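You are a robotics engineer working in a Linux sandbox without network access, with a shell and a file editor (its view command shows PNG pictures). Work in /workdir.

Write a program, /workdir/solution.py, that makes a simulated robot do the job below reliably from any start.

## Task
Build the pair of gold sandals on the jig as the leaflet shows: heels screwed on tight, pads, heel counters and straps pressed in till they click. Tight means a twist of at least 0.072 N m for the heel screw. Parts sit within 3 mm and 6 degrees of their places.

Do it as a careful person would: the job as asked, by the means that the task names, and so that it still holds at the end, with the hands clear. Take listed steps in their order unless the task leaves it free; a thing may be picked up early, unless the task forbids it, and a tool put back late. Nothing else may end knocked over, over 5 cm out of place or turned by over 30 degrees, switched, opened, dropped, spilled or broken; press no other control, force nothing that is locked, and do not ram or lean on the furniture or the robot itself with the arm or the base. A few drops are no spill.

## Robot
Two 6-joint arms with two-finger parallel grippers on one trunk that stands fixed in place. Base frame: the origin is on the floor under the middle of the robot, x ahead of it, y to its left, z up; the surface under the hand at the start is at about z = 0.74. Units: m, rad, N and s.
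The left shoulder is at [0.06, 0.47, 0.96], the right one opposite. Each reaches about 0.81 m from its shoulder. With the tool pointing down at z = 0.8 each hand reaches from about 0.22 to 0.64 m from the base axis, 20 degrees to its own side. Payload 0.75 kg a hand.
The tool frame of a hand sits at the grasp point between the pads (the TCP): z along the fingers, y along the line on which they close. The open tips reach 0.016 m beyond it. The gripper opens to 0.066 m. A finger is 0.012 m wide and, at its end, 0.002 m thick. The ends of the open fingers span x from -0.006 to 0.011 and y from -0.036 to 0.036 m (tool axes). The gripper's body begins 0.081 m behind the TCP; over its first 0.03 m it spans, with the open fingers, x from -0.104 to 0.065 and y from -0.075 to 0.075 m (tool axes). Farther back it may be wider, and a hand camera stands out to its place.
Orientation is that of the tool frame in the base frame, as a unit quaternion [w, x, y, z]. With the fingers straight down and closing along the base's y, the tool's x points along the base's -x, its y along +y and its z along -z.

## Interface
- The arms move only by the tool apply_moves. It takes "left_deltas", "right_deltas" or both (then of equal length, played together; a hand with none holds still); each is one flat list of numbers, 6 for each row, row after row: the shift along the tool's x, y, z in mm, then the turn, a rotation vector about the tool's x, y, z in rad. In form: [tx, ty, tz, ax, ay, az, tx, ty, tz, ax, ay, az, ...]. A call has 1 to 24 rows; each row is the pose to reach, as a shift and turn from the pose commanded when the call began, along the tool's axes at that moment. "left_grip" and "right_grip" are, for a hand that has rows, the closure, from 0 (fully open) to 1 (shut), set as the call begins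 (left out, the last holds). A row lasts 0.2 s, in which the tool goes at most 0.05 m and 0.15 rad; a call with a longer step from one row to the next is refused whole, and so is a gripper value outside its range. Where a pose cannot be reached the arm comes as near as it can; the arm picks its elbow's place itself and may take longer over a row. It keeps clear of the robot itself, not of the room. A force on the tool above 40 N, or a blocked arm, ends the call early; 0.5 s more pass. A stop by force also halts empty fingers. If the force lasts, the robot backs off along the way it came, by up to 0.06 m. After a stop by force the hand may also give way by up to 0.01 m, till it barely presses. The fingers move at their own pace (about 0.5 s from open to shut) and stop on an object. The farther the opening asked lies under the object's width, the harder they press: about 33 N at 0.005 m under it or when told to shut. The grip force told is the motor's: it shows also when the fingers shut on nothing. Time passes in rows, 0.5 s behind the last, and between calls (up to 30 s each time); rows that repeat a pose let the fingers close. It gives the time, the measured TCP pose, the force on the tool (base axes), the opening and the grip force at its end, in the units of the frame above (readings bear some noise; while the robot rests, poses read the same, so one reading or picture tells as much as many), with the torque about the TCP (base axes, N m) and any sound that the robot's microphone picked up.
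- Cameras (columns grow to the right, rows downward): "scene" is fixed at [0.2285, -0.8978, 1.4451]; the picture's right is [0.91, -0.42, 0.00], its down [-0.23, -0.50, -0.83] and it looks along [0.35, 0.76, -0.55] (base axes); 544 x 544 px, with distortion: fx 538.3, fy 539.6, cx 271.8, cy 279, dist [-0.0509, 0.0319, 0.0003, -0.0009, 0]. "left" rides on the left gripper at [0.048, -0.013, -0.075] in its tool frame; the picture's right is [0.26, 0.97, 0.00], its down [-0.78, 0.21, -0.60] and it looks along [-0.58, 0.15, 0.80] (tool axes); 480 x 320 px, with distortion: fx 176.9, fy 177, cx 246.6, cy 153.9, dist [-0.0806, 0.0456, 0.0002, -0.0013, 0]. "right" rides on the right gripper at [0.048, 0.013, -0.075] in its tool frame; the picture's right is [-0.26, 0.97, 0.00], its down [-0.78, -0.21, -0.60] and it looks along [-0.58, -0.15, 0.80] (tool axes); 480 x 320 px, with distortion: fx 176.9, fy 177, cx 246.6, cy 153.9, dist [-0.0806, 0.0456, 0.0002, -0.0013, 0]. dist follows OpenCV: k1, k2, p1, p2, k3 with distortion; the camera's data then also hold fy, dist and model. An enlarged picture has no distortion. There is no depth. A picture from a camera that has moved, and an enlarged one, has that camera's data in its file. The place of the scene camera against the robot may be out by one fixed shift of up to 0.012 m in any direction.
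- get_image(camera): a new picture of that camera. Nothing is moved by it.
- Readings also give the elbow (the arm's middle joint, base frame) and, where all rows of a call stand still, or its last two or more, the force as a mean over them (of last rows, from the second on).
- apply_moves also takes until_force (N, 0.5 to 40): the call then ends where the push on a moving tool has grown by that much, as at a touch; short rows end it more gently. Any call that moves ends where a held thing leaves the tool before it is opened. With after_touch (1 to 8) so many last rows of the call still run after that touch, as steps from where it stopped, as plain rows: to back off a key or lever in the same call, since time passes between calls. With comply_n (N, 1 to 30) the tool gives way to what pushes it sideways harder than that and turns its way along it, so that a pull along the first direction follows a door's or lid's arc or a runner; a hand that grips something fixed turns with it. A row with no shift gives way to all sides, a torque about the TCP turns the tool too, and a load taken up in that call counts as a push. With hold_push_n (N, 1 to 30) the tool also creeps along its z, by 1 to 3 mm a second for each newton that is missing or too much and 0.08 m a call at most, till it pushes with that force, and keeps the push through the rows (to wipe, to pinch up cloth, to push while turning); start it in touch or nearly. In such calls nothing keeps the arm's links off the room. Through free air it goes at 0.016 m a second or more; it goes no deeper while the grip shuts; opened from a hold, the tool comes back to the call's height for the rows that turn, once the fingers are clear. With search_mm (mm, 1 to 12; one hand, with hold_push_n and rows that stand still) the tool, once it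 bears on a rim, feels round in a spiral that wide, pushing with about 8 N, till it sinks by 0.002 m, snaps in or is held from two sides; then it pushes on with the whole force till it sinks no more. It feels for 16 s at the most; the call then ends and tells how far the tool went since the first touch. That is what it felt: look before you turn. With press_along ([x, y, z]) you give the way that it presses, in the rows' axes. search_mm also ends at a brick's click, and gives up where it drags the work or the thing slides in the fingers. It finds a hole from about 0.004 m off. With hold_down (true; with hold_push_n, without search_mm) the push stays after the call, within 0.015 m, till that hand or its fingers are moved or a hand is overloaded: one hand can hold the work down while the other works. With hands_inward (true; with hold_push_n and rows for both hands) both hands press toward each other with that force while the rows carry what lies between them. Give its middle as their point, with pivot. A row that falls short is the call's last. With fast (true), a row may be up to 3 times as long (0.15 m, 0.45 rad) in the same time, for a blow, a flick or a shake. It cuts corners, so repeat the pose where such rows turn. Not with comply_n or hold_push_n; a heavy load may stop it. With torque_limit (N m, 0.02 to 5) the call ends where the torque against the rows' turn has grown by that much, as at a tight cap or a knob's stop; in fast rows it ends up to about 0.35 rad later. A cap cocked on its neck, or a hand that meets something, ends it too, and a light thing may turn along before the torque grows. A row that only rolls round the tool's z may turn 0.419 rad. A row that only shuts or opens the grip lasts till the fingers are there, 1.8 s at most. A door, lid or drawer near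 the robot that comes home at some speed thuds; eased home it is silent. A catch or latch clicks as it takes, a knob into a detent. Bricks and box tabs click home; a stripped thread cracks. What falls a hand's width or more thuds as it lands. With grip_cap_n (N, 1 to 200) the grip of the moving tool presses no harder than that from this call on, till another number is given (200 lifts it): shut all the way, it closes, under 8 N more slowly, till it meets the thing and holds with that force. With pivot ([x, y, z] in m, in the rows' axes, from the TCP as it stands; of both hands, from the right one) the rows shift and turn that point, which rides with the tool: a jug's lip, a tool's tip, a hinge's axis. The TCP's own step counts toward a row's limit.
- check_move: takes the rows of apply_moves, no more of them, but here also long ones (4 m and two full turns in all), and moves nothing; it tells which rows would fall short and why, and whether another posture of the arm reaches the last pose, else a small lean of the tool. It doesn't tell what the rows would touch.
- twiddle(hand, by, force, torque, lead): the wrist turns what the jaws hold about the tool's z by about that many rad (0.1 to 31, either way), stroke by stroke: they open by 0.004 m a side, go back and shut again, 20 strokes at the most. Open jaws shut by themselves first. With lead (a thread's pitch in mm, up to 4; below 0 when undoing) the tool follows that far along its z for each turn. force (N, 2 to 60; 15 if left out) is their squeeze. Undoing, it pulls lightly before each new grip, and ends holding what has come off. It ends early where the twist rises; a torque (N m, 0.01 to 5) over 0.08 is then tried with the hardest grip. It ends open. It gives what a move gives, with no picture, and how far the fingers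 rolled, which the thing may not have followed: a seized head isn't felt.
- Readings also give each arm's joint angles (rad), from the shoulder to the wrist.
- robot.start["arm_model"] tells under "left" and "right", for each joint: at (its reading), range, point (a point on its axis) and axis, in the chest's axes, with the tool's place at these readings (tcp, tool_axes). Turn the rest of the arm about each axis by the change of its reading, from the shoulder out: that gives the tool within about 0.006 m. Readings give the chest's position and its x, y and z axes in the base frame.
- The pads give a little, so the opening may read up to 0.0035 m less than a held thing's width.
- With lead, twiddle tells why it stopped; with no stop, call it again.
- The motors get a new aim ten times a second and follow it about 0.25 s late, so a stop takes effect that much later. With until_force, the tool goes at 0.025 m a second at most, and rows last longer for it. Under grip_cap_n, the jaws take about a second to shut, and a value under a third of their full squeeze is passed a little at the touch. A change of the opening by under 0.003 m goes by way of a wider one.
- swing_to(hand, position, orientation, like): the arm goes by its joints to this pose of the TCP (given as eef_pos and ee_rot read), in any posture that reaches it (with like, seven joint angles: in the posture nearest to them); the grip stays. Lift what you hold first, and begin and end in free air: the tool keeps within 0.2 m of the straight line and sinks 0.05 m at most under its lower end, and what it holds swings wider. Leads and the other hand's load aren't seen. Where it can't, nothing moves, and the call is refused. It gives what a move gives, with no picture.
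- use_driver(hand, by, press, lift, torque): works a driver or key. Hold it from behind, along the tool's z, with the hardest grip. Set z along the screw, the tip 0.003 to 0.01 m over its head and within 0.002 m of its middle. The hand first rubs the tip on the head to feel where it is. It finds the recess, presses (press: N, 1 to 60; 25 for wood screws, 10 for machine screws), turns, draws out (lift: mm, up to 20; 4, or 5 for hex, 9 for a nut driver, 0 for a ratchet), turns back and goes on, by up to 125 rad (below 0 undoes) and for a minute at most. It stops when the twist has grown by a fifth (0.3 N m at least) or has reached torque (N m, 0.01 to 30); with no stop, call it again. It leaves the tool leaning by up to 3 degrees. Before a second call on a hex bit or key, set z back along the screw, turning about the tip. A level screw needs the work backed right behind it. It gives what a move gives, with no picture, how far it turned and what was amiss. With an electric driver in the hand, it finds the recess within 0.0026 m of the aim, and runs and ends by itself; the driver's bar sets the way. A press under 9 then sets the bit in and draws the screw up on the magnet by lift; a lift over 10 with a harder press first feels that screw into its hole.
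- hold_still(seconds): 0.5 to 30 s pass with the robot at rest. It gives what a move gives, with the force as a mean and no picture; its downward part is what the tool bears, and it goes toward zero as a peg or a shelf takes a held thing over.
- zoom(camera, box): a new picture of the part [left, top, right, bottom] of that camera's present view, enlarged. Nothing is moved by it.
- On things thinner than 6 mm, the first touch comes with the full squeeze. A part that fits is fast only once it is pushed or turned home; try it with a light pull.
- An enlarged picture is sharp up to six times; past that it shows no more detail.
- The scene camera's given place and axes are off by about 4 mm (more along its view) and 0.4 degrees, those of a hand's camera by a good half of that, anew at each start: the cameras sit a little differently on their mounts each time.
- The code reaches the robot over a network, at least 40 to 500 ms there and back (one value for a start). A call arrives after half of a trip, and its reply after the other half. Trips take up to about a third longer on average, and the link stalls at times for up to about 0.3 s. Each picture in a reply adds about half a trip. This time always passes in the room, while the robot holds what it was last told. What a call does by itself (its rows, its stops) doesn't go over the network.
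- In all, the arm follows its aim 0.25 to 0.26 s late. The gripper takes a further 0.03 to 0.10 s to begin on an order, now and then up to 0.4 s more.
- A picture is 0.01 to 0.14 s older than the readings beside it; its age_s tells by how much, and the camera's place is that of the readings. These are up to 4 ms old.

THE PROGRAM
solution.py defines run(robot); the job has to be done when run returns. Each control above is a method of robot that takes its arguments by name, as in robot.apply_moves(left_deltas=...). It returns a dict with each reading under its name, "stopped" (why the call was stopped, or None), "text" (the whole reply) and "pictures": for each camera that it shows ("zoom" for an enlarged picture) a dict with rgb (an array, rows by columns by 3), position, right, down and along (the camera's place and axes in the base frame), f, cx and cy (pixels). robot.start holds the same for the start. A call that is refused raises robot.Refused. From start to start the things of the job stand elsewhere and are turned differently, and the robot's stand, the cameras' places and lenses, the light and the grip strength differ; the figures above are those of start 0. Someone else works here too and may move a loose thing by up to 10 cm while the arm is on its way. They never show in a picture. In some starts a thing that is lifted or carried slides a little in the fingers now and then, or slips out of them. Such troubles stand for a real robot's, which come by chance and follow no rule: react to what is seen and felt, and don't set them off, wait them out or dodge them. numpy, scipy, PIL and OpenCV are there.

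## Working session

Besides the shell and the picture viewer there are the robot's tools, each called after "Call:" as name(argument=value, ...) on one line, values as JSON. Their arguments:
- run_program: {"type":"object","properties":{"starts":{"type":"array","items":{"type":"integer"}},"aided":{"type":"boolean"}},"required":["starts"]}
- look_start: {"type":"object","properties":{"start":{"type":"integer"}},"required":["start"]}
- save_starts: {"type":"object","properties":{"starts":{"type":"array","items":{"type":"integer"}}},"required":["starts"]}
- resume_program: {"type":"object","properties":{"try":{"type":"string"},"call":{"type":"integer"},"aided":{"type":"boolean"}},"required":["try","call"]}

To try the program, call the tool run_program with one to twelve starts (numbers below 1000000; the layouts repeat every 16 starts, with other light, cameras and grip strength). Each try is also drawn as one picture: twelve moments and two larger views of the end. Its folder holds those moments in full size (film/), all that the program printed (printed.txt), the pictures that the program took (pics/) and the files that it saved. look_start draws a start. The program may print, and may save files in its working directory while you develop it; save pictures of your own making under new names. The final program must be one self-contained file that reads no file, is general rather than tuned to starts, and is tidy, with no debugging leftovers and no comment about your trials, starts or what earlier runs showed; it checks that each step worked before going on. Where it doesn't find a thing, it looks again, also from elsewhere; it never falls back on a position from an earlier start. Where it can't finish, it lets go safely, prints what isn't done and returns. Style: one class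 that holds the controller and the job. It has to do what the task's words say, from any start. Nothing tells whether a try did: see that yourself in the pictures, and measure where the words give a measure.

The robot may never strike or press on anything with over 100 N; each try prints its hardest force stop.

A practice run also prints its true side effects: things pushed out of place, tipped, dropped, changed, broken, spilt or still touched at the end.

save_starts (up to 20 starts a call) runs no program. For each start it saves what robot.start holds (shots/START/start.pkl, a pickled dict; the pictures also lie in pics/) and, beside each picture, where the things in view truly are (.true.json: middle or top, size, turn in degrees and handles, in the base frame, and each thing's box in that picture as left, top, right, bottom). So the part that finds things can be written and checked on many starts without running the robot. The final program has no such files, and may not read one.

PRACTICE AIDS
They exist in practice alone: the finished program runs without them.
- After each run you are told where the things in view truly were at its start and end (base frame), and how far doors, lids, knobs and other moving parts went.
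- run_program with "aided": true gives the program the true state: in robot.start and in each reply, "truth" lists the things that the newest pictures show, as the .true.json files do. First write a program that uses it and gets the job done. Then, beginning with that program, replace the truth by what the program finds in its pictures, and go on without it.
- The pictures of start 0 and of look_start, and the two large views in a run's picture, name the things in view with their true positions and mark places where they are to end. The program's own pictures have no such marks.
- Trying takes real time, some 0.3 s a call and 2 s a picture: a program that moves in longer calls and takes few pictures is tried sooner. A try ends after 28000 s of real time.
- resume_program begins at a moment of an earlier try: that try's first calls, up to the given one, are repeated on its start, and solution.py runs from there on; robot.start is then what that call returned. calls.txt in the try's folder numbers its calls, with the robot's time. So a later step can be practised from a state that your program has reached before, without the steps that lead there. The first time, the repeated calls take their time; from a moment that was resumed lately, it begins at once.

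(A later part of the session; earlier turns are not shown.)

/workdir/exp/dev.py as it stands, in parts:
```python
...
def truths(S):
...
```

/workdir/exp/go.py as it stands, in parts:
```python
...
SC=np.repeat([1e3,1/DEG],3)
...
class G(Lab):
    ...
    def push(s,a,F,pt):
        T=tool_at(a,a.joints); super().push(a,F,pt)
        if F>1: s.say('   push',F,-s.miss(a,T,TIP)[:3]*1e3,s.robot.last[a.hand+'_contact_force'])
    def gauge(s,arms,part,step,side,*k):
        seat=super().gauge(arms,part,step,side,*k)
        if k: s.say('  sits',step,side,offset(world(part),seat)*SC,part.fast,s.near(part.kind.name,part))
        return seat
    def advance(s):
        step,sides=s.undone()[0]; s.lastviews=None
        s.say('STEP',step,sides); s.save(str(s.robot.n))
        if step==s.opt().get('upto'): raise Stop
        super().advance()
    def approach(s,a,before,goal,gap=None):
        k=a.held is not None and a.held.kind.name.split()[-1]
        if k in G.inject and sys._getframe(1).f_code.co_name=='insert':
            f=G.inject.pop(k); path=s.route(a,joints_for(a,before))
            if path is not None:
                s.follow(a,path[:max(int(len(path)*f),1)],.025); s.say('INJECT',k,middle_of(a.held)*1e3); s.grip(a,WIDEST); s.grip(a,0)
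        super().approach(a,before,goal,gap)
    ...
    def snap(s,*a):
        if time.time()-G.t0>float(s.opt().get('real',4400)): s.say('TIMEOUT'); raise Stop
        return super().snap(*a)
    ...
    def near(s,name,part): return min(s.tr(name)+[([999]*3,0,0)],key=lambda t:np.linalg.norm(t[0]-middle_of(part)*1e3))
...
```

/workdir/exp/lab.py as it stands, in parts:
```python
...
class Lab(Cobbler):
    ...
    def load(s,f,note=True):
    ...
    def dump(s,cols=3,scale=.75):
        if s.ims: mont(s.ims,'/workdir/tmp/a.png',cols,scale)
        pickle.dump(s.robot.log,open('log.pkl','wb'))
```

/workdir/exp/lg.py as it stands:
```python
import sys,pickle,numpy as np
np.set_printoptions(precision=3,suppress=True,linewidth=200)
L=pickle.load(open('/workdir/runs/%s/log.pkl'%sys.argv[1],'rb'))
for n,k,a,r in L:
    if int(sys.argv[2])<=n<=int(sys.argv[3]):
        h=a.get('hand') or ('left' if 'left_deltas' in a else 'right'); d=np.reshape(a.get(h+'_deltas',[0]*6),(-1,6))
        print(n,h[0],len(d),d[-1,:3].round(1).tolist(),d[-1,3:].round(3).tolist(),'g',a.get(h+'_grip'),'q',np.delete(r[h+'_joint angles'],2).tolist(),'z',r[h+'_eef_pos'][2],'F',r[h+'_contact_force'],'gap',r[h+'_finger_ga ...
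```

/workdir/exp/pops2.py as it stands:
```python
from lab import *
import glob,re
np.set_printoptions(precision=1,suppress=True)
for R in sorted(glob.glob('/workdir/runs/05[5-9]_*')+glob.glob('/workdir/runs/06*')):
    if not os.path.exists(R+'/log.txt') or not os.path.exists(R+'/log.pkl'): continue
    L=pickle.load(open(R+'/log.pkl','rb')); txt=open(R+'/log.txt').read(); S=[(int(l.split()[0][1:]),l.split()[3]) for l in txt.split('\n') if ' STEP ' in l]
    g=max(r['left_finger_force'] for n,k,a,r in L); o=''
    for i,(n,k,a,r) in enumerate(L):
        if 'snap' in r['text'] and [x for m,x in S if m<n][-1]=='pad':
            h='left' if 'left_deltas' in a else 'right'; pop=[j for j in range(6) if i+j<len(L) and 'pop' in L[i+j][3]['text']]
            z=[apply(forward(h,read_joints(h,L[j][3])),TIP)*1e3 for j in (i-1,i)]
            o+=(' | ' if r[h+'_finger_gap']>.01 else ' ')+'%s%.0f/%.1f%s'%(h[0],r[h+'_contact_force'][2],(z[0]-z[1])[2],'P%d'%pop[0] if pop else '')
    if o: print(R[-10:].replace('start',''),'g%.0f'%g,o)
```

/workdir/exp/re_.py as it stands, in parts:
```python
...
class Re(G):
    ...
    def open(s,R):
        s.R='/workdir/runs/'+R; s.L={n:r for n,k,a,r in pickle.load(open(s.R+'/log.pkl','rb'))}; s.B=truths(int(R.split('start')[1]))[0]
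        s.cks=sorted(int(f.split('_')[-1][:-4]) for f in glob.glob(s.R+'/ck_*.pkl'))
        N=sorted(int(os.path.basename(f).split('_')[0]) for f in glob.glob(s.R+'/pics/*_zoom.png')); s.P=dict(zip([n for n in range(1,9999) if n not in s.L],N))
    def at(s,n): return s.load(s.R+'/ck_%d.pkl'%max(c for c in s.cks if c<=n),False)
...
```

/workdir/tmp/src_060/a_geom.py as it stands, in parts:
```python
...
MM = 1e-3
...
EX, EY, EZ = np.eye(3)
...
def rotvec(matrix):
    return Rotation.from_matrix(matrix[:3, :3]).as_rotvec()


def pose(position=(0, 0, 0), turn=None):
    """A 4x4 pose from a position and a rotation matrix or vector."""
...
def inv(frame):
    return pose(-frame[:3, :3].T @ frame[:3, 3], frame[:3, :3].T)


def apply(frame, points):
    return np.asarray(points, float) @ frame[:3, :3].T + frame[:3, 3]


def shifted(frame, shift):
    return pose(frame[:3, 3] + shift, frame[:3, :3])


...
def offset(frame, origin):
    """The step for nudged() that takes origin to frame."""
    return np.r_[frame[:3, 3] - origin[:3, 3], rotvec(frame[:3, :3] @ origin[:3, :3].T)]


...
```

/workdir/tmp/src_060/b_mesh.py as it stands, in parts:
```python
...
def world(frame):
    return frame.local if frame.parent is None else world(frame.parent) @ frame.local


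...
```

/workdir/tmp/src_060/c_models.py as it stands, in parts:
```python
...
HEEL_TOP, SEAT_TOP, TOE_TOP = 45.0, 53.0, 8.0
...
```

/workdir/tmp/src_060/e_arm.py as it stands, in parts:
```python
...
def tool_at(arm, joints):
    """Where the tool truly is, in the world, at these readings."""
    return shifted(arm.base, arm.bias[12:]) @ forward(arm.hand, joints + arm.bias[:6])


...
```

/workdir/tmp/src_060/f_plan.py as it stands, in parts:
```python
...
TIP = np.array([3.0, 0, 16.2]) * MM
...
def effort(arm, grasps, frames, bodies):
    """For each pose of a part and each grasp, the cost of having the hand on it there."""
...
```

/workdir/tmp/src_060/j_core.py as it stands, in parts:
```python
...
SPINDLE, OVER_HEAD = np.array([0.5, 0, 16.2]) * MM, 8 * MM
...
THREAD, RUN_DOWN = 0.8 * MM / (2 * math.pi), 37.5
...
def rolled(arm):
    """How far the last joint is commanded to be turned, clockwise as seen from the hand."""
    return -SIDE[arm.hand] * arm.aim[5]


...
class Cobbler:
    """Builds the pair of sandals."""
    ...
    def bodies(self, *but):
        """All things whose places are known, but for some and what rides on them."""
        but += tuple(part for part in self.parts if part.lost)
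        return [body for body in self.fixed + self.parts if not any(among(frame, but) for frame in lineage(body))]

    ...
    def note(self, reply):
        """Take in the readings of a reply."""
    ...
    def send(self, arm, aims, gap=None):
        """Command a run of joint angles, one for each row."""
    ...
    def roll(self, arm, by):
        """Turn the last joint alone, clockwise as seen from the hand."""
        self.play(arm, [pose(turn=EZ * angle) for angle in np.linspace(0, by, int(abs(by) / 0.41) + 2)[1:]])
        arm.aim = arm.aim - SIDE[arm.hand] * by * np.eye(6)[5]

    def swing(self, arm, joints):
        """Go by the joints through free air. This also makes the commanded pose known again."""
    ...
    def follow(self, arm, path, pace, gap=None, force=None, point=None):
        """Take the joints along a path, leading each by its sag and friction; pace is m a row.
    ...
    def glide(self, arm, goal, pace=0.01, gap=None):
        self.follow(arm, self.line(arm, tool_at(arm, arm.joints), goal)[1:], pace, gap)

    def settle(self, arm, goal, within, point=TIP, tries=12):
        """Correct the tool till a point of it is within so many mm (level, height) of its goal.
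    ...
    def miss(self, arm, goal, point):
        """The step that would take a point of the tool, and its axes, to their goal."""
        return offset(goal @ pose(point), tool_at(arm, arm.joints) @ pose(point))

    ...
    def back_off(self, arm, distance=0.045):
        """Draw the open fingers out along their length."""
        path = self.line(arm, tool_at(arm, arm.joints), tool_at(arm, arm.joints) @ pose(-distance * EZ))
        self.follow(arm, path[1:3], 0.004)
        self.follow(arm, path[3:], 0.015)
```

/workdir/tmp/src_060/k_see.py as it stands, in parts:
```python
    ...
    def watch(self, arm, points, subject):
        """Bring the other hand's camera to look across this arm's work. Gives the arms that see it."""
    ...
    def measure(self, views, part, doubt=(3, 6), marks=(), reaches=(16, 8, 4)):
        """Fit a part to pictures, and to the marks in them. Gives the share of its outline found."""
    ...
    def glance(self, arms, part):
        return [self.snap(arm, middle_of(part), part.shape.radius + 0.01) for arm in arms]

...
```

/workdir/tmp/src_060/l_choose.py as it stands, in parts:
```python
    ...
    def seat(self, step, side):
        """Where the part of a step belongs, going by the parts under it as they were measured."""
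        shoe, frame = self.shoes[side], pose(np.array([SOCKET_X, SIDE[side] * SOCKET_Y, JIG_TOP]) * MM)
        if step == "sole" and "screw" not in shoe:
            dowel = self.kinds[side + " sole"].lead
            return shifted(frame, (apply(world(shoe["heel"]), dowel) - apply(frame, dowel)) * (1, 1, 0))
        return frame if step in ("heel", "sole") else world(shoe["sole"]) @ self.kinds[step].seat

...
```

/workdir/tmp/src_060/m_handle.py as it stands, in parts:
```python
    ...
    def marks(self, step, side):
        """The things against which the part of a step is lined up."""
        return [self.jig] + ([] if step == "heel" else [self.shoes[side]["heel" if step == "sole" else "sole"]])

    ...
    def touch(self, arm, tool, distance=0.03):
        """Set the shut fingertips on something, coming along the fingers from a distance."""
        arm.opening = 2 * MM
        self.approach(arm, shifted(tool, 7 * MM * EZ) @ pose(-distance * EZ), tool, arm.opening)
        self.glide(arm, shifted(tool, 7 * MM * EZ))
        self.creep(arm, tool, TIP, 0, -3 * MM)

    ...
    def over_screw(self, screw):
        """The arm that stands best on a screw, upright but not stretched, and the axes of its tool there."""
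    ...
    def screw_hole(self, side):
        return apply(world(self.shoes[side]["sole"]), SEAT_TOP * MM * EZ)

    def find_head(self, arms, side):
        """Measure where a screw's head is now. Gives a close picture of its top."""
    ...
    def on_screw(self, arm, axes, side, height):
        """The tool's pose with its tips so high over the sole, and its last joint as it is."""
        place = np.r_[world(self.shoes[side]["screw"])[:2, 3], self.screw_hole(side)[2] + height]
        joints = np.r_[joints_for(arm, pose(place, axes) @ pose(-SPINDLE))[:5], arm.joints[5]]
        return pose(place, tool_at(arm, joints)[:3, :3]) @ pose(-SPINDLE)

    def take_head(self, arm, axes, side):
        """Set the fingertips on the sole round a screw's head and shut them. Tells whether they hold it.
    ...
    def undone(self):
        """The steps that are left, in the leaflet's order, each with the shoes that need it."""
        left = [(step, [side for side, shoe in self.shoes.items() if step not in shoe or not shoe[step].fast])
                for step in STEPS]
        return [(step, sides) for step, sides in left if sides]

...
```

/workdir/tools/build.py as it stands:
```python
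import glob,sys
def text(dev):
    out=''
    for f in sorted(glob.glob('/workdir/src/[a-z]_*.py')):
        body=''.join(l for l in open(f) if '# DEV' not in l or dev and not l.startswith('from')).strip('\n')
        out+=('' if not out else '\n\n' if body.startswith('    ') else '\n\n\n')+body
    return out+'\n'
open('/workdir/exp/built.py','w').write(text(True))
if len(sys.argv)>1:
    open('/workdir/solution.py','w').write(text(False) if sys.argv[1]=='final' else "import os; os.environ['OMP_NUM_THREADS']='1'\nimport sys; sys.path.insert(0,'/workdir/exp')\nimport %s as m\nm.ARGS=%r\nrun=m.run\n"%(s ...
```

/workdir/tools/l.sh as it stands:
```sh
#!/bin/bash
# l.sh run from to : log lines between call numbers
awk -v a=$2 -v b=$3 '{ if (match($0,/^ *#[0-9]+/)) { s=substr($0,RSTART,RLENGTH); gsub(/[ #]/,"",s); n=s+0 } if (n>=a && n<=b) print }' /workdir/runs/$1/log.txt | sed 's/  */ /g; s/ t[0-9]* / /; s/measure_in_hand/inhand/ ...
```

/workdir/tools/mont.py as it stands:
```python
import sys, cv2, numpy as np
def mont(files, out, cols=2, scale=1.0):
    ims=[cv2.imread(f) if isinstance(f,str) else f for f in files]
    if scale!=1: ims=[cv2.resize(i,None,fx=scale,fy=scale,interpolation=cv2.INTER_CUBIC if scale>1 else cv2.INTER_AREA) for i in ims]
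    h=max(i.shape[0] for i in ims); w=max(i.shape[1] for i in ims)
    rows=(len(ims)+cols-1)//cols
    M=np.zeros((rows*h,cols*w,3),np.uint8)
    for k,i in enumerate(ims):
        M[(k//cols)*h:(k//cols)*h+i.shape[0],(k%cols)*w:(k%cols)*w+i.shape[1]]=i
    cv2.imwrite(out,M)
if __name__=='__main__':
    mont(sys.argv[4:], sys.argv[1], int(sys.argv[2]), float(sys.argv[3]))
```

```bash
cd /workdir/exp; sed -i "s/g=max(r\['left_finger_force'\] for n,k,a,r in L)/g=max([0]+[r['left_finger_force'] for n,k,a,r in L])/" pops2.py; python pops2.py | cut -c1-230; python lg.py 060_start69 1297 1304 | cut -c1-200;  python lg.py 060_start71 1278 1285 | cut -c1-200
```

```text
58_28 g34  | l2/0.5 | r4/0.4
58_30 g34  | l3/0.8 | r4/0.7
58_33 g33  | l1/0.3P1 l1/0.0 | r6/0.6
58_39 g27  | l5/1.1 | r3/0.2
58_41 g25  | l3/0.3 | r6/0.6
58_43 g27  | l10/0.1 | r2/1.6
59_47 g34  | l2/2.4P2 l4/0.5 | r2/0.1
59_48 g25  | l4/0.1P1 r5/0.3P3 r3/-0.4 | r8/2.2
59_49 g30  | l4/0.8 | r8/0.0P1 | r1/-1.6
59_50 g32  | l3/0.9 | r9/1.0
59_52 g27  | l1/0.3P2 r3/-0.1 | r4/0.5
59_53 g24  | l3/0.5 | r4/0.4P2 r3/0.8
59_56 g34  | l3/0.3P2 l2/0.3 | r4/0.9P1 r8/1.1P3 r3/2.4P3 r9/0.2P3 r3/1.4
59_58 g32  | l3/4.6 | r4/0.8
59_59 g34  | l2/1.6P2 l6/0.3P3 l5/-0.0P3 l3/0.0P3 r4/1.0P3 r10/0.1 | r6/0.8
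59_61 g34  | l4/0.4 | r1/0.3
59_63 g31  | l12/0.1 | r1/0.2P1 | r4/1.2
60_65 g25  | l2/0.4P1 l3/0.3P1 l2/0.9 | r17/0.1P2 r7/0.4
60_67 g34  | l2/0.9 | r2/0.2 r3/0.1P1 r2/0.4
60_69 g28  | l4/0.7P1 r3/0.3P1 r4/0.0P1 r8/0.1P1 r8/0.4P1 r4/-0.0P1 r11/-0.1P1 r8/0.0P2 r6/-0.0P2 r8/1.0P2 r1/0.3P1 r8/0.1P1 r5/0.4P2 r5/0.2P1
60_70 g34  | l4/0.9 | r4/-0.4
60_71 g34  | l14/0.1P1 r3/1.1 | r6/0.9
60_72 g34  | l3/1.1 | r3/0.2P1 r5/1.2P1 r6/1.4
60_73 g34  | l6/2.8 | r4/0.6P1 r6/1.6P1 r7/0.1P2 r9/0.2P1 r7/-0.0P1 r7/1.0P2 r5/0.4P1 r5/0.0P2 r4/0.1
60_76 g34  | l4/1.9P1 l3/1.1 | r2/1.3
60_78 g25  | l2/0.4P1 r2/0.1 | r4/0.7
60_79 g34  | l4/0.3 | r1/2.8
60_83 g34  | l6/0.0 | r6/1.2
1297 r 1 [0.3, 0.2, 1.8] [-0.001, 0.002, -0.001] g None q [0.791, 0.817, 1.042, 0.058, 1.094, -0.215] z 0.8414 F [0.2, 0.8, 1.1] gap 0.0012
1298 r 1 [0.3, 0.1, 1.7] [0.0, 0.002, -0.002] g None q [0.791, 0.817, 1.042, 0.058, 1.091, -0.215] z 0.8412 F [2.4, 1.3, 3.0] gap 0.0012
1299 r 1 [0.6, 0.1, 1.6] [0.0, 0.003, -0.002] g None q [0.791, 0.819, 1.042, 0.054, 1.091, -0.215] z 0.8394 F [-1.0, -0.5, 1.7] gap 0.0012
1300 r 1 [0.2, 0.4, 1.2] [-0.002, 0.001, -0.0] g None q [0.791, 0.82, 1.042, 0.054, 1.091, -0.213] z 0.8384 F [1.2, 0.3, 2.6] gap 0.0012
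1301 r 1 [-0.0, 0.1, 0.9] [-0.001, -0.001, -0.001] g None q [0.791, 0.822, 1.044, 0.058, 1.091, -0.222] z 0.8371 F [-3.6, -3.4, 2.8] gap 0.0012
1302 r 1 [-0.4, -0.3, 0.3] [0.001, -0.002, 0.002] g None q [0.791, 0.824, 1.044, 0.058, 1.091, -0.222] z 0.8371 F [-2.6, -2.5, 3.8] gap 0.0012
1303 r 1 [-2.2, 0.2, -11.9] [0.0, -0.003, -0.0] g None q [0.791, 0.822, 1.042, 0.058, 1.107, -0.222] z 0.8368 F [1.6, 0.8, 0.2] gap 0.0012
1304 r 8 [-1.2, -0.5, -17.2] [0.001, -0.007, -0.004] g None q [0.789, 0.791, 1.04, 0.054, 1.129, -0.222] z 0.8551 F [5.2, 5.6, 0.2] gap 0.0012
1278 r 1 [-0.2, 1.4, 2.1] [0.0, 0.002, -0.002] g None q [0.97, 0.723, 1.216, -0.11, 1.215, -0.147] z 0.8395 F [0.7, 0.1, 2.9] gap 0.0029
1279 r 1 [-0.2, 1.0, 1.5] [0.001, 0.001, -0.002] g None q [0.972, 0.724, 1.216, -0.11, 1.211, -0.147] z 0.8379 F [0.6, 1.3, 2.3] gap 0.0029
1280 r 1 [0.2, 0.8, 1.1] [0.0, 0.002, -0.001] g None q [0.972, 0.73, 1.216, -0.11, 1.213, -0.147] z 0.835 F [-3.3, -5.0, 1.0] gap 0.0029
1281 r 1 [-0.5, -0.1, 0.2] [0.001, -0.003, 0.0] g None q [0.974, 0.733, 1.216, -0.11, 1.213, -0.147] z 0.833 F [-0.2, -0.4, 1.9] gap 0.0029
1282 r 1 [-0.7, -0.4, 0.8] [0.001, -0.005, 0.001] g None q [0.974, 0.733, 1.216, -0.11, 1.211, -0.147] z 0.8329 F [-2.8, -4.1, 1.9] gap 0.0029
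1283 r 1 [-0.5, -0.4, 0.8] [0.001, -0.004, 0.001] g None q [0.974, 0.733, 1.22, -0.11, 1.197, -0.147] z 0.8319 F [1.0, 1.6, 2.6] gap 0.0029
1284 r 1 [0.4, -1.4, -11.9] [0.001, -0.003, 0.003] g None q [0.974, 0.735, 1.22, -0.11, 1.213, -0.147] z 0.8319 F [-1.4, -1.8, -2.1] gap 0.0029
1285 r 8 [-0.4, -2.4, -13.2] [-0.002, -0.003, 0.001] g None q [0.972, 0.719, 1.194, -0.106, 1.251, -0.152] z 0.8472 F [4.5, 6.6, 0.4] gap 0.0029
```

```bash
cd /workdir/exp; for a in "65 1164 1166" "69 1261 1263" "72 1184 1186" "73 1237 1239" "76 1218 1220" "78 1245 1247" "71 1265 1267" "67 1284 1286" "72 1146 1148"; do set -- $a; python lg.py 060_start$1 $2 $3 | cut -d' ' -f1-6,10- | cut -c1-170; echo; done; tools=../tools; cd ..; tools/l.sh 060_start67 1320 1377 140
```

```text
1164 l 1 [-0.1, 0.1, 0.8] g None q [0.909, 0.721, 1.246, 0.099, 1.169, -0.106] z 0.8315 F [-3.3, 3.8, 1.7] gap 0.028
1165 l 1 [-0.1, 0.1, 0.8] g None q [0.909, 0.721, 1.25, 0.101, 1.159, -0.106] z 0.8311 F [0.6, -1.3, 2.2] gap 0.028
1166 l 3 [0.0, 0.0, 0.0] g 0.36363636363636365 q [0.909, 0.721, 1.25, 0.101, 1.159, -0.106] z 0.8302 F [-0.9, 1.5, 1.9] gap 0.0418

1261 l 1 [0.4, 0.3, 0.7] g None q [0.901, 0.89, 1.045, 0.129, 0.618, -0.26] z 0.83 F [-1.8, 1.8, 3.0] gap 0.0281
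1262 l 1 [0.5, 0.3, 0.7] g None q [0.899, 0.892, 1.045, 0.133, 0.618, -0.264] z 0.8294 F [-3.2, 4.6, 4.1] gap 0.0281
1263 l 3 [0.0, 0.0, 0.0] g 0.36363636363636365 q [0.899, 0.892, 1.044, 0.133, 0.621, -0.264] z 0.8292 F [-3.8, 5.0, 0.3] gap 0.0421

1184 r 1 [-0.1, 0.1, 0.8] g None q [0.785, 0.654, 1.379, 0.012, 1.077, 0.033] z 0.8282 F [-4.1, -3.7, 3.1] gap 0.0276
1185 r 1 [-0.1, 0.0, 0.8] g None q [0.784, 0.656, 1.379, 0.017, 1.075, 0.019] z 0.828 F [-1.0, -1.2, 2.8] gap 0.0276
1186 r 3 [0.0, 0.0, 0.0] g 0.36363636363636365 q [0.784, 0.656, 1.379, 0.017, 1.073, 0.019] z 0.8277 F [3.8, 2.6, 1.2] gap 0.0418

1237 r 1 [0.1, 0.0, 0.8] g None q [0.895, 0.572, 1.538, -0.08, 1.007, 0.066] z 0.8265 F [-0.8, -1.9, 4.9] gap 0.0278
1238 r 1 [0.1, 0.0, 0.8] g None q [0.897, 0.574, 1.538, -0.084, 1.007, 0.072] z 0.8259 F [-2.3, -1.5, 3.5] gap 0.0278
1239 r 3 [0.0, 0.0, 0.0] g 0.36363636363636365 q [0.895, 0.578, 1.538, -0.079, 1.007, 0.068] z 0.8245 F [-4.3, -5.4, 3.0] gap 0.0415

1218 l 1 [-0.2, 0.0, 0.8] g None q [0.831, 0.698, 1.297, -0.021, 1.103, -0.11] z 0.8287 F [0.8, -0.9, 3.2] gap 0.0275
1219 l 1 [0.7, 0.2, 0.8] g None q [0.831, 0.698, 1.302, -0.019, 1.098, -0.108] z 0.8268 F [2.1, -3.4, 3.9] gap 0.0277
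1220 l 3 [0.0, 0.0, 0.0] g 0.36363636363636365 q [0.827, 0.698, 1.304, -0.021, 1.098, -0.108] z 0.8265 F [1.5, -1.0, 5.2] gap 0.0418

1245 l 1 [-0.1, 0.1, 0.8] g None q [1.035, 0.766, 1.162, 0.18, 1.155, -0.005] z 0.833 F [-1.0, 3.0, 2.7] gap 0.0282
1246 l 1 [-0.1, 0.2, 0.8] g None q [1.035, 0.768, 1.162, 0.18, 1.154, -0.005] z 0.8326 F [-3.3, 3.9, 2.2] gap 0.0282
1247 l 3 [0.0, 0.0, 0.0] g 0.36363636363636365 q [1.04, 0.766, 1.162, 0.185, 1.152, -0.002] z 0.8334 F [-1.5, -0.5, 9.4] gap 0.0411

1265 l 2 [4.2, 0.0, 5.2] g None q [1.045, 0.946, 0.836, -0.009, 1.185, 0.037] z 0.8271 F [-3.0, 4.1, 9.6] gap 0.0279
1266 l 2 [4.9, -0.1, 4.6] g None q [1.044, 0.946, 0.84, -0.003, 1.185, 0.033] z 0.827 F [3.7, -4.2, 13.5] gap 0.0279
1267 l 2 [-7.9, 0.3, -13.0] g None q [1.044, 0.944, 0.84, -0.003, 1.187, 0.033] z 0.827 F [4.9, -7.9, 8.6] gap 0.0279

1284 l 1 [0.2, 0.1, 0.8] g None q [0.93, 0.831, 1.052, 0.037, 1.012, -0.07] z 0.832 F [0.0, -0.6, 3.4] gap 0.0279
1285 l 1 [0.3, 0.0, 0.8] g None q [0.93, 0.833, 1.054, 0.04, 1.011, -0.072] z 0.8311 F [-5.1, 4.9, 2.3] gap 0.0279
1286 l 3 [0.0, 0.0, 0.0] g 0.36363636363636365 q [0.929, 0.834, 1.052, 0.04, 1.011, -0.072] z 0.8305 F [-4.4, 6.0, 2.3] gap 0.0419

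1146 l 1 [-0.4, -0.4, 0.3] g None q [0.929, 0.841, 1.028, -0.003, 1.065, 0.11] z 0.8315 F [3.0, -3.9, 1.6] gap 0.0278
1147 l 1 [0.1, 0.1, 0.8] g None q [0.929, 0.841, 1.03, -0.003, 1.065, 0.11] z 0.8304 F [3.2, -3.5, 2.8] gap 0.0278
1148 l 3 [0.0, 0.0, 0.0] g 0.36363636363636365 q [0.929, 0.843, 1.031, -0.002, 1.063, 0.103] z 0.8302 F [-0.4, 1.9, 0.1] gap 0.0419

 #1320 apply_moves: heard: snap
#1320 creep 13 (0.9 0.5 5.8|2)(-0.3 -0.9 3.5|-0)(-0.1 -0.8 3.2|2)(-0.1 -0.9 2.9|0)(-0.2 -0.6 1.3|1)(-0.1 -0.6 1.4|1)(-0.0 -0.5 1.3|3)(0.1 -0
#1323 STEP counter ['left', 'right']
#1323 plan counter 1.0 l4/t12
#1323 plan counter 0.3 r54/t11
#1323 plan counter 1.0 l4/t12
#1325 meas close_in 1 0.86 [-0.5 0.4 0. 0.2 -0. 0.2]
#1332 pinch left counter gap 4.3 of 3.6 32.9 [0.3 0.6 -0.4]
 #1333 apply_moves: heard: pop
#1335 meas inhand 1 0.90 [-1.8 0.7 -0.3 0.1 0.3 0.4]
#1338 meas inhand 1 0.91 [-0.3 -0.1 -0.3 -0.1 0.3 1.1]
#1342 meas gauge 2 0.92 [-1.4 0. 0.4 -0.2 0.1 -1. ]
 #1359 apply_moves: heard: snap
#1359 creep 16 (-1.7 -0.6 6.3|2)(0.6 -0.6 6.7|2)(1.0 -1.0 6.6|2)(0.3 -0.2 4.0|2)(0.3 -0.0 3.7|2)(-0.5 0.4 0.9|3)(-0.3 0.4 0.8|4)(0.1 0.1 0.7
#1360 push 3.5 [-0.1 0.8 -0.2] [-3.6, 4.5, 2.9]
#1363 STEP pad ['right']
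 #1376 apply_moves: heard: snap
#1376 creep 8 (-1.5 -1.9 4.1|2)(-1.3 -1.8 1.6|1)(0.1 -0.9 0.9|1)(1.2 1.2 0.8|2)(0.1 0.9 0.8|1)(0.0 1.0 0.8|1)(0.0 1.0 0.6|2)(0.1 1.0 0.6|3)
 #1377 apply_moves: heard: pop
```

```bash
cd /workdir/exp; cat > pops3.py <<'E'
import glob,re,os,sys,numpy as np
out=[]
for R in sorted(glob.glob('/workdir/runs/05[5-9]_*')+glob.glob('/workdir/runs/06*')):
    if not os.path.exists(R+'/log.txt') or sys.argv[1:] and sys.argv[1] not in R: continue
    off={};pops={};side=None
    for l in open(R+'/log.txt'):
        m=re.search(r'sits screw (\w+) \[(.*?)\]',l)
        if m: off[m[1]]=np.array(m[2].split(),float)[:3]
        m=re.search(r"STEP (\w+) \['(\w+)'",l)
        if m: side=m[2] if m[1]=='pad' else (side if m[1]=='counter' else None)
        if side and 'snap' in l: pops.setdefault(side,0)
        if side and 'pop' in l: pops[side]=pops.get(side,0)+1
    out+=[(np.hypot(*off[s][:2]),R[-10:].replace('start',''),s[0],off[s].round(1).tolist(),n) for s,n in pops.items() if s in off]
for o in sorted(out): print('%.1f %s %s %s %s'%(*o[:4],'P'*o[4]))
E
python pops3.py | paste - - | column -t -s$'\t'
```

```text
bash: column: command not found
```

```bash
cd /workdir/exp; python pops3.py | paste - - 
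```

```text
0.1 58_28 l [-0.1, 0.0, -0.1] 	0.1 59_48 r [0.1, -0.0, -5.4] 
0.1 60_76 l [-0.1, 0.0, -4.8] P	0.3 58_30 r [-0.0, -0.3, -0.5] 
0.3 58_30 l [-0.1, 0.3, -0.4] 	0.3 59_61 r [-0.3, 0.1, -5.2] 
0.4 60_71 l [0.0, 0.4, -5.4] P	0.4 59_50 l [-0.2, -0.4, -5.5] 
0.4 59_58 l [0.4, 0.2, -5.1] 	0.5 60_83 r [-0.3, -0.4, -5.4] 
0.5 60_65 r [-0.1, 0.5, -5.2] P	0.5 58_41 l [-0.4, 0.3, -0.5] 
0.5 60_79 l [0.4, 0.4, -4.9] 	0.5 58_41 r [0.5, 0.1, -0.4] 
0.6 60_78 l [0.3, 0.5, -5.2] P	0.6 58_33 r [0.5, -0.3, -0.3] 
0.6 60_67 l [0.3, -0.5, -5.5] 	0.6 58_39 r [0.6, 0.0, -0.9] 
0.6 59_58 r [0.2, -0.6, -5.3] 	0.6 59_50 r [0.4, -0.5, -5.4] 
0.6 59_63 l [0.4, -0.5, -5.5] 	0.7 58_39 l [0.1, 0.7, -0.2] 
0.7 58_43 l [0.1, -0.7, -0.5] 	0.7 59_49 l [0.7, -0.1, -4.8] 
0.7 58_43 r [0.5, 0.5, -0.4] 	0.7 59_49 r [0.5, 0.5, -5.2] P
0.8 58_33 l [0.7, -0.3, 0.0] P	0.8 60_71 r [-0.3, -0.7, -5.4] 
0.8 59_47 r [0.5, -0.6, -5.3] 	0.8 60_78 r [-0.2, -0.8, -5.5] 
0.8 60_70 l [0.6, -0.6, -4.8] 	0.9 60_65 l [0.1, 0.9, -4.8] PP
0.9 59_61 l [0.7, 0.6, -4.8] 	1.0 60_72 l [0.4, -0.9, -5.5] 
1.0 60_73 l [-0.4, -0.9, -5.2] 	1.0 60_73 r [-0.2, -1.0, -5.3] PPPPPPPP
1.1 59_48 l [-0.4, -1.0, -5.3] PP	1.1 60_76 r [0.1, -1.1, -5.2] 
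1.1 59_56 l [0.2, -1.1, -5.1] P	1.1 59_56 r [-0.3, -1.1, -5.2] PPPP
1.2 60_70 r [-0.1, -1.2, -5.5] 	1.2 59_53 l [-0.2, -1.2, -5.5] 
1.2 60_79 r [-0.2, -1.2, -5.3] 	1.2 60_83 l [0.2, -1.2, -5.5] 
1.3 59_47 l [0.4, -1.2, -5.3] P	1.3 59_59 r [-0.1, -1.3, -5.8] 
1.3 60_69 l [0.1, -1.3, -5.4] PPPPPPPPPPPPPP	1.3 60_67 r [-0.2, -1.3, -5.5] PP
1.3 59_59 l [0.2, -1.3, -5.6] PPPPP	1.3 59_63 r [-0.2, -1.3, -5.5] P
1.3 60_72 r [-0.2, -1.3, -5.3] PP	1.3 59_53 r [-0.3, -1.3, -5.5] P
1.4 59_52 l [-0.4, -1.3, -5.4] P	1.4 59_52 r [0.1, -1.4, -5.6] 
1.5 58_28 r [0.5, -1.4, -0.7] 	
```

```bash
cd /workdir; ls runs/060_start69/ck_12*; sed -n 1226,1231p runs/060_start69/calls.txt; cat > exp/p1.py <<'E'
from go import *
ARGS=[]
def lift(s,a): s.send(a,[a.aim-.09*np.eye(6)[1],a.aim-.14*np.eye(6)[1]])
def wait(s,t): s.note(s.robot.hold_still(seconds=t))
def run(robot):
    s=G(robot); s.B=truths(69)[0]; s.load('/workdir/runs/060_start69/ck_1228.pkl'); out=sys.stdout; sys.stdout=open('log.txt','w',1)
    s.advance(); pad=s.shoes['left']['pad']; print('inserted',pad.fast,file=out)
    ways=pad.kind.presses; a=s.arms['right']; k=(ways.cost+effort(a,ways,world(pad)[None],s.bodies(pad))[0]).argmin(); T=s.seat('pad','left')@pose(turn=rotvec(inv(s.seat('pad','left'))@world(pad))*EZ)@ways.tool[k]
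    for F,side,dwell in ((0,0,0),(0,0,0),(0,0,10),(0,0,30),(15,0,2),(15,0,20),(12,6,3),(12,-6,3),(0,0,0),(0,0,0)):
        was=pad.fast; s.touch(a,T); o=[pad.fast]
        if F:
            s.follow(a,[a.joints],.004,force=-F*EZ,point=apply(T,TIP)); o+=[pad.fast]
            if side: s.follow(a,[a.joints],.004,force=-F*EZ+side*EY,point=apply(T,TIP)); o+=[pad.fast]
        if dwell: wait(s,dwell); o+=[pad.fast]
        if F: s.push(a,3.5,apply(T,TIP)); o+=[pad.fast]
        lift(s,a); o+=['lift %.0f'%(-s.miss(a,T,TIP)[2]*1e3),pad.fast]
        if pad.fast: wait(s,15); o+=[pad.fast]
        s.back_off(a,.025); V=s.glance([a],pad); P=pad.local.copy(); seat=s.gauge([a],pad,'pad','left',(1.5,3))
        print(F,side,dwell,'was',int(was),*[x if isinstance(x,str) else int(x) for x in o],(offset(world(pad),seat)*SC)[:3].round(1),file=out); pad.local=P
    sys.stdout=out; pickle.dump(s.robot.log,open('log.pkl','wb'))
E
python tools/build.py p1; sed -n 82,95p exp/dev.py; cd exp; python - <<'E'
from re_ import *
r=Re('060_start69'); r.at(1228); print(r.undone()[0])
E
```

```text
runs/060_start69/ck_1228.pkl
runs/060_start69/ck_1267.pkl
runs/060_start69/ck_1282.pkl
runs/060_start69/ck_1293.pkl
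1226 1540.5 s apply_moves
1227 1541.9 s apply_moves
1228 1541.9 s zoom
1229 1553.0 s apply_moves
1230 1553.0 s zoom
1231 1555.0 s apply_moves
def truths(S):
    out={}
    for f in glob.glob(f'/workdir/shots/*/pics/000_*.true.json'):
        if int(f.split('/')[3])%16!=S%16: continue
        for t in json.load(open(f))['things']:
            if 'centre' in t: out[(t['name'],)+tuple(np.round(t['centre'],2))]=t
    B=np.array([t for t in out.values() if 'board' in t['name']][0]['centre']); B[2]=.74
    return B,list(out.values())
('pad', ['left', 'right'])
```

Call:
resume_program(try="060_start69", call=1227, aided=true)

```text
start 69: the program crashed; ended at 1813 s after 150 calls; force stops 0; side effects: none; picture: runs/061_start69/film.png
truly, at the start (base frame, m): block heel middle [0.635, 0.362, 0.765], turned 98.0 degrees; left sandal sole middle [0.555, 0.07, 0.775], turned -90.0 degrees; block heel middle [0.431, 0.237, 0.774], turned -65.0 degrees; right sandal sole middle [0.555, -0.29, 0.775], turned -90.0 degrees; heel screw middle [0.609, 0.296, 0.758], turned -1.0 degrees; heel pad middle [0.415, 0.175, 0.761], turned -90.0 degrees; heel counter middle [0.687, 0.162, 0.77], turned -90.0 degrees; wide strap middle [0.759, 0.269, 0.764], turned -158.0 degrees; bow strap middle [0.448, 0.332, 0.76], turned 29.0 degrees; heel screw middle [0.578, 0.288, 0.758], turned -132.0 degrees; heel pad middle [0.415, -0.395, 0.761], turned -90.0 degrees; heel counter middle [0.768, -0.389, 0.76], turned 62.0 degrees; wide strap middle [0.547, -0.407, 0.773], turned 64.0 degrees; bow strap middle [0.66, -0.395, 0.771], turned -90.0 degrees; sandal kit board middle [0.54, -0.11, 0.767], turned -90.0 degrees; sandal jig middle [0.555, -0.11, 0.756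], turned -90.0 degrees
truly, at the end (base frame, m): block heel middle [0.462, -0.166, 0.782], turned -88.0 degrees; left sandal sole middle [0.551, -0.031, 0.79], turned -78.0 degrees; block heel middle [0.461, -0.053, 0.785], turned -75.0 degrees; right sandal sole middle [0.556, -0.166, 0.783], turned -91.0 degrees; heel pad middle [0.459, -0.045, 0.816], turned -45.0 degrees; heel counter middle [0.687, 0.162, 0.77], turned -90.0 degrees; wide strap middle [0.759, 0.269, 0.764], turned -158.0 degrees; bow strap middle [0.448, 0.332, 0.76], turned 29.0 degrees; heel screw middle [0.464, -0.166, 0.804], turned 175.0 degrees; heel pad middle [0.415, -0.395, 0.761], turned -90.0 degrees; heel counter middle [0.768, -0.389, 0.76], turned 62.0 degrees; wide strap middle [0.547, -0.407, 0.773], turned 64.0 degrees; bow strap middle [0.66, -0.395, 0.771], turned -90.0 degrees; sandal kit board middle [0.54, -0.11, 0.767], turned -90.0 degrees; sandal jig middle [0.555, -0.111, 0.756], turned -90.0 degrees; sandal leaflet middle [0.849, -0.031, 0.873], turned -92.0 degrees
inserted False
0 0 0 was 0 1 lift 59 0 [ 0.5 -0.1 -0.9]
0 0 0 was 0 1 lift 60 0 [ 0.3 -0.1 -1.3]
0 0 10 was 0 1 1 lift 56 0 [ 0.4 -0.  -1.2]
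0 0 30 was 0 1 1 lift 64 0 [ 0.5  0.  -1.2]
15 0 2 was 0 1 1 1 1 lift 53 1 1 [ 0.5  0.3 -1.1]
15 0 20 was 1 1 1 1 1 lift 53 0 [ 0.7 -0.4 -1.2]
Traceback (most recent call last):
  File "/workdir/exp/p1.py", line 18, in run
    s.back_off(a,.025); V=s.glance([a],pad); P=pad.local.copy(); seat=s.gauge([a],pad,'pad','left',(1.5,3))
                                                                      ~~~~~~~^^^^^^^^^^^^^^^^^^^^^^^^^^^^^^
  File "/workdir/exp/go.py", line 34, in gauge
    seat=super().gauge(arms,part,step,side,*k)
  File "/workdir/exp/built.py", line 2320, in gauge
    raise RuntimeError("the %s is not seen where it should be" % part.kind.name)
RuntimeError: the pad is not seen where it should be
```

```bash
cd /workdir; tail -22 runs/061_start69/log.txt | cut -c1-200; python tools/mont.py tmp/a.png 2 1 $(ls runs/061_start69/v/*pad.jpg | tail -3 | head -2)
```

```text
#1311 t1661   sits pad left [ 0.4 -0.  -1.2 -0.5 -0.1 -0. ] False ([-76, 55, 74], -60.0, 0)
   #1320 apply_moves: heard: snap
#1320 t1671   creep 6 (-2.0 -0.5 4.7|1)(-2.2 -0.7 2.1|1)(-1.2 -0.5 1.4|2)(0.6 0.6 1.6|1)(2.4 1.0 1.9|1)(2.6 1.2 1.3|6)
   #1322 apply_moves: heard: pop
#1326 t1706    meas gauge 1 0.80 [ 0.4  0.2 -1.  -0.3 -1.  -0.1]
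#1326 t1706   sits pad left [ 0.5  0.  -1.2 -0.6 -0.3 -0. ] False ([-75, 55, 74], -60.0, 0)
   #1332 apply_moves: heard: snap
#1332 t1714   creep 3 (-0.1 -0.6 6.0|2)(1.3 -1.0 3.6|3)(0.8 -1.0 1.6|4)
#1335 t1718    push 3.5 [-0.1 -0.2  0.2] [2.6, 3.1, 8.2]
#1341 t1739    meas gauge 1 0.80 [-0.1  0.5 -1.  -0.6 -1.  -0.3]
#1341 t1739   sits pad left [ 0.5  0.3 -1.1 -0.8 -0.2 -0. ] True ([-76, 55, 74], -60.0, 0)
   #1347 apply_moves: heard: pop
   #1351 apply_moves: heard: snap
#1351 t1749   creep 7 (-1.1 -2.7 2.7|1)(-0.3 -1.8 2.0|2)(0.3 -0.7 1.6|1)(0.5 -0.4 1.5|1)(0.6 -0.4 1.5|2)(0.8 -0.3 1.5|2)(0.6 -0.1 1.5|5)
#1354 t1772    push 3.5 [ 0.  -0.   0.1] [1.1, 0.9, 8.3]
   #1355 apply_moves: heard: pop
#1359 t1776    meas gauge 1 0.82 [ 0.3  0.3 -1.1 -0.5 -1.  -0.6]
#1359 t1776   sits pad left [ 0.7 -0.4 -1.2 -0.7 -0.2 -0. ] False ([-76, 54, 74], -59.0, 0)
   #1368 apply_moves: heard: snap
#1368 t1786   creep 6 (1.5 -1.1 3.3|1)(1.2 -0.8 3.1|2)(0.3 0.5 3.1|1)(-0.2 0.4 2.8|2)(-0.1 0.5 2.5|2)(-0.6 0.1 1.5|2)
#1372 t1793    push 3.5 [-3.2 -1.6 -4.2] [2.5, 2.0, 1.3]
#1378 t1813    meas gauge 1 0.21 [0. 0. 0. 0. 0. 0.]
```

View /workdir/tmp/a.png

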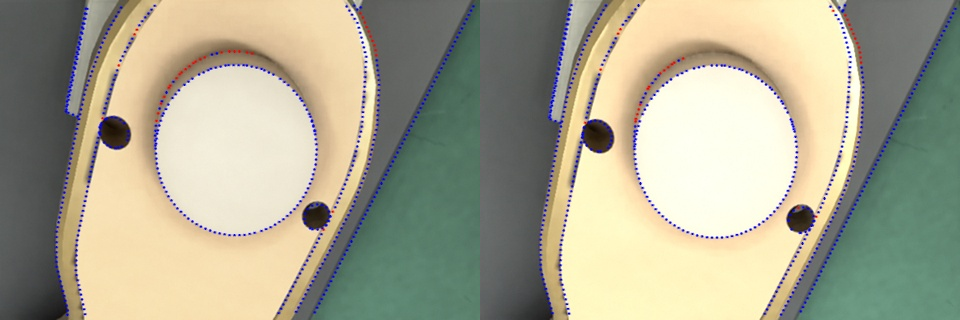

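```bash
cd /workdir; cd exp; cat > so.py <<'E'
from re_ import *
import re
r=None
for R in sys.argv[1:]:
    if r is None: r=Re(R)
    else: r.open(R)
    o=[];tr='';t=0;last=None
    for l in open('/workdir/runs/%s/log.txt'%R):
        m=re.match(r'\s+([\d.]+) (\S+) ([\d.]+) \(.*\((\S+), (\d+)\)',l)
        if m: tr='y%.0f'%(float(m[4])+90)
        m=re.match(r'\s+lean (\d+)',l)
        if m: lean=m[1]
        m=re.match(r'#(\d+) t\d+\s+meas find_head (\d)',l)
        if m:
            n=int(m[1]); r.at(n); V=r.last(n,int(m[2])); side=[k for k,v in r.shoes.items() if 'screw' in v and not v['screw'].fast][0]; sh=r.shoes[side]; sc=sh['screw']
            sc.local=pose((0,0,SEAT_TOP*MM+max(RUN_DOWN-4.4*len(o),0)*THREAD))
            if last is not None: sh['sole'].local=last
            for _ in range(1+(last is None)): Cobbler.measure(r,V,sc,((1.2,1.2,.3),.5),r.marks('screw',side))
            last=sh['sole'].local; o.append('%3.0f,%3.0f'%tuple(sc.local[:2,3]*1e4))
        if 'STEP' in l and o: print(R[-2:],side[0],V[0].arm.hand[0].upper()+lean,'|'.join([o[k] for k in (0,1,2,4,6,7,8,9) if k<len(o)]+[o[-1]]),len(o)-1,tr,flush=True); o=[]; last=None
E
python so.py 059_start{47,48,49,50,52,53,56,58,59,61,63} > ../tmp/so1 & python so.py 060_start{65,67,69,70,71,72,73,76,78,79,83} > ../tmp/so2; wait; cat ../tmp/so1 ../tmp/so2 | sort -k3,3 -k2,2
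```

```text
49 l L0   0, -3|  5,  1| -1, -3| -0,  0|  5, -6|  3, -9|  3, -6|  7, -6|  6, -4 12 y-3
61 l L0  -0,  1|  6, -6|  2, -1|  5,  0|  4, -5|  2, -6|  4,  5|  7,  2|  6,  4 12 y-5
65 l L0   1, -6|  4,  1| -1, -2|  1, -0|  5,  1|  1, -3|  6,  1| -1,  3| -1,  6 12 
70 l L0  -2, -1|  2, -9| -1, -7| -2, -7|  1,-11|  3,-11| -0,-10|  6,-13|  6, -8 12 
76 l L0   7,-13|  6, -5|  2, -2| -1,  3| -1, -9| -0,-10|  2, -6| -0, -4| -2, -3 13 
50 l R0   6,-10|  3,-10|  7, -4|  1, -5|  7, -5| -1,-12|  6, -2| -1, -2| -1, -2 12 y2
52 l R0   4, -2| -2,  5|  1,  1| -2,  1|  1, -4|  6,-10|  3, -5| -3,-10| -1,-11 12 y2
58 l R0  -1,  2| -0, -5| -1, -3|  1, -3|  0, -4| -1, -6|  7, -7|  5,  1|  5,  2 11 y1
71 l R0  -2, -7| -1, -7|  6, -6|  6, -9|  1, -3|  4, -7|  4,  1|  0,  5|  1,  5 12 
73 l R0   0, -5| -1, -7| -1,-10|  0, -6|  5,-10|  2, -5| -2, -3| -2, -9| -2, -8 11 
78 l R0   5, -6|  0, -1| -1, -6|  3,-10|  2, -8|  3, -5|  4,  4|  5,  5|  4,  5 11 
47 r R0  -2, -7| -1, -7|  6,  6| -2, -3| -0, -6|  1,  1|  3, -7|  6, -5|  5, -5 12 y0
48 r R0   0, -7| -3, -8|  4, -9| -1,-11|  0, -1|  1, -5|  6, -2| -1,-11|  2,  1 12 y1
49 r R0   7,  4| -0, -4|  4,  1| -0, -3|  3, -9|  0, -4|  8, -3|  7,  5|  7,  5 11 y-1
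50 r R0   5, -9|  6,  3|  7, -9| -1,-10|  1,-11|  6,-10|  5, -7|  7, -2|  6, -2 11 y0
52 r R0   3, -7|  4, -8|  5, -6|  7, -9|  7,-10|  6,-11|  5, -8|  2,-12|  2,-11 11 y2
53 r R0  -1, -2| -3, -8| -2, -7| -3, -4| -1,-12| -1, -2|  4, -8| -2,-10| -3,-10 11 y1
56 r R0   4, -3|  7, -9| -1,-10| -0,-11|  3,-12|  0,-13| -1,-11| -1,-11| -1,-10 11 y2
58 r R0  -1,  5|  5, -3|  3,  7|  6,  8|  8,  2|  1,  5| -1,  0|  4, -5|  4, -4 11 y0
59 r R0   1,  0| -2, -8| -2, -6|  6, -4| -2, -7| -2, -5| -2, -6| -1, -9| -1, -8 11 y1
61 r R0  -0, -4|  2,  2|  4, -2| -1, -2| -1, -5|  0,-11|  1, -1| -1, -3| -1,  2 12 y0
63 r R0   2,-11| -0, -1|  2, -8|  6,-10|  2,-10|  0, -9|  6, -7| -3,-10| -2,-10 11 y2
65 r R0   7,-11| -0, -2|  7, -9|  2, -5|  8, -1|  3, -1| -1,  5|  1,  4|  0,  5 11 
67 r R0   4, -4|  6, -4|  6,-11| -2, -8| -1, -9|  5,-11|  6, -9| -1,-10| -1,-11 11 
69 r R0   5,  2| -2, -1|  4, -7| -2, -7| -0, -9| -2, -9| -3, -6| -2,-11| -3,-11 12 
70 r R0   3, -8| -1, -5|  1,  4| -1,  1|  8,  4|  2,  2| -1, -1| -2, -8| -2, -8 11 
71 r R0   4, -5|  4,  4| -3, -2| -3, -4|  2, -4|  1, -1|  0,  3| -2, -5| -3, -5 11 
72 r R0   5, -2|  1,-10| -0, -7|  7,-11|  0,-10|  4,-10|  4,-11| -1,-11| -1,-10 12 
73 r R0  -1, -6|  2, -7| -2,-10|  5,-10|  5,-11| -1, -9|  0, -8| -0,-10| -0,-10 11 
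78 r R0   6,  3|  3, -3|  4,-10|  6, -9|  2, -9|  9, -9|  5, -1| -2, -6| -2, -5 12 
79 r R0   5, -1| -2, -8| -0,-11|  5, -3|  4,-10|  4,-11|  2, -9|  0, -8| -2,-10 13 
83 r R0  -2, -6| -2, -9| -2, -9| -2,  2|  0, -3|  0,  2| -2, -5| -2, -1| -2, -0 11 
53 l R2   1, -0|  3, -4|  0, -8|  4, -4|  6, -5|  6, -5|  4, -2| -1, -9| -1, -9 11 y1
69 l R2   5, -0|  5, -8| -2, -4|  0, -6|  7,-12|  6, -2| -2, -4|  2,-12|  2,-11 11 
48 l R3  -2, -5|  2, -7|  6, -6|  6, -8|  5, -3|  7, -1|  6, -0|  6, -4| -2,-10 12 y1
56 l R3   5,  0| -1, -2| -1, -3|  5, -5|  7, -7|  6, -5|  3, -2|  3,-10|  3,-12 11 y2
59 l R3   6, -8| -2, -5|  6,-10|  5, -3|  6, -4| -1, -5|  3, -4|  3,-10|  3,-10 11 y2
67 l R3   2, -1|  1,  0|  5,  3|  5, -5|  5, -4|  6, -6| -2, -7|  4, -2|  5, -3 11 
72 l R3   1,  2|  3,  1|  6, -1|  6, -7|  5, -3|  4, -2|  3, -8|  6, -5|  6, -7 11 
83 l R3   5, -4|  3, -4|  0,  2|  1, -3|  6, -9|  3,  1|  2, -6|  2, -6|  3, -7 11 
76 r R3   3, -3|  6, -0|  6, -7|  6, -2|  7,-13|  3, -5|  6, -8|  3,-11|  3,-11 12 
47 l R8  -1, -2|  1, -3|  6, -8|  7, -8| 10,-13|  9,-15|  7,-11|  7,-12|  7,-13 11 y1
63 l R8  -2, -5|  5, -3|  6,  2|  6,  1|  2,  1|  6, -2| -1,  1|  3, -1|  4, -1 11 y0
79 l R8   0, -9|  6, -1|  6,  0|  7,  4|  7,  2|  4,  2|  6,  3|  5,  3|  4,  3 11 
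```

```bash
cd /workdir; cat > exp/p2.py <<'E'
from go import *
from p1 import lift,wait
ARGS=[]
def run(robot):
    s=G(robot); s.B=truths(69)[0]; s.load('/workdir/runs/060_start69/ck_1228.pkl'); out=sys.stdout; sys.stdout=open('log.txt','w',1)
    try:
      for side in ('left','right'):
        screw=s.shoes[side]['screw']; arm,axes=s.over_screw(screw); over=pose(world(screw)[:3,3],axes)@pose(-SPINDLE)
        arm.task,arm.opening='turning',.018; s.approach(arm,shifted(over,.016*EZ),over,arm.opening); s.roll(arm,1.4-rolled(arm))
        s.settle(arm,s.on_screw(arm,axes,side,OVER_HEAD),(2,2.5),SPINDLE,2); arms=s.watch(arm,s.screw_hole(side)+np.outer((2,5,8),MM*EZ),screw)
        def state(tag):
            s.find_head(arms,side); print(side[0],tag,(screw.local[:2,3]*1e3).round(1),'screw',s.near('screw',screw)[1],'heel',s.near('heel',screw)[1]+90,'sole',s.near(side+' sole',screw)[1]+90,file=out)
        s.find_head(arms,side); state('start'); t0=s.robot.last['clock']; nb=side=='right'
        while True:
            bad=screw.local[1,3]<-.75*MM
            if s.robot.last['clock']-t0>270+120*bad: break
            v=('ease','plain')[nb%2] if bad else 'back'; nb+=bad
            if s.take_head(arm,axes,side):
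                pt=apply(tool_at(arm,arm.joints),SPINDLE); way=1.3*axes[:,2]*(1,1,0)+.04*EX-EZ
                try:
                    s.roll(arm,-3.0)
                    if v!='plain':
                        s.follow(arm,[arm.joints],.004,force=2*EZ,point=pt); s.roll(arm,.13 if v=='ease' else -.06); s.follow(arm,[arm.joints],.004,force=13*way,point=pt)
                    s.snap(arms[-1],world(screw)[:3,3],.05); print('   mid',s.near('screw',screw)[1],s.near('heel',screw)[1]+90,end='; ',file=out)
                    s.roll(arm,3.6)
                except RuntimeError as e: print(str(e)[:60],file=out)
            s.follow(arm,[arm.joints],.004,arm.opening); s.glide(arm,s.on_screw(arm,axes,side,OVER_HEAD),.004)
            if not arm.aim_known: s.swing(arm,arm.joints)
            s.roll(arm,1.4-rolled(arm)); state(v)
        s.back_off(arm,.025); arm.task=None
      for side in ('left','right'):
        s.advance()
      print('pads',[sh['pad'].fast for sh in s.shoes.values() if 'pad' in sh],file=out)
    except Exception: print(traceback.format_exc()[-300:],file=out)
    sys.stdout=out; pickle.dump(s.robot.log,open('log.pkl','wb'))
E
python tools/build.py p2; python -m py_compile exp/p2.py
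```

```text
(no output)
```

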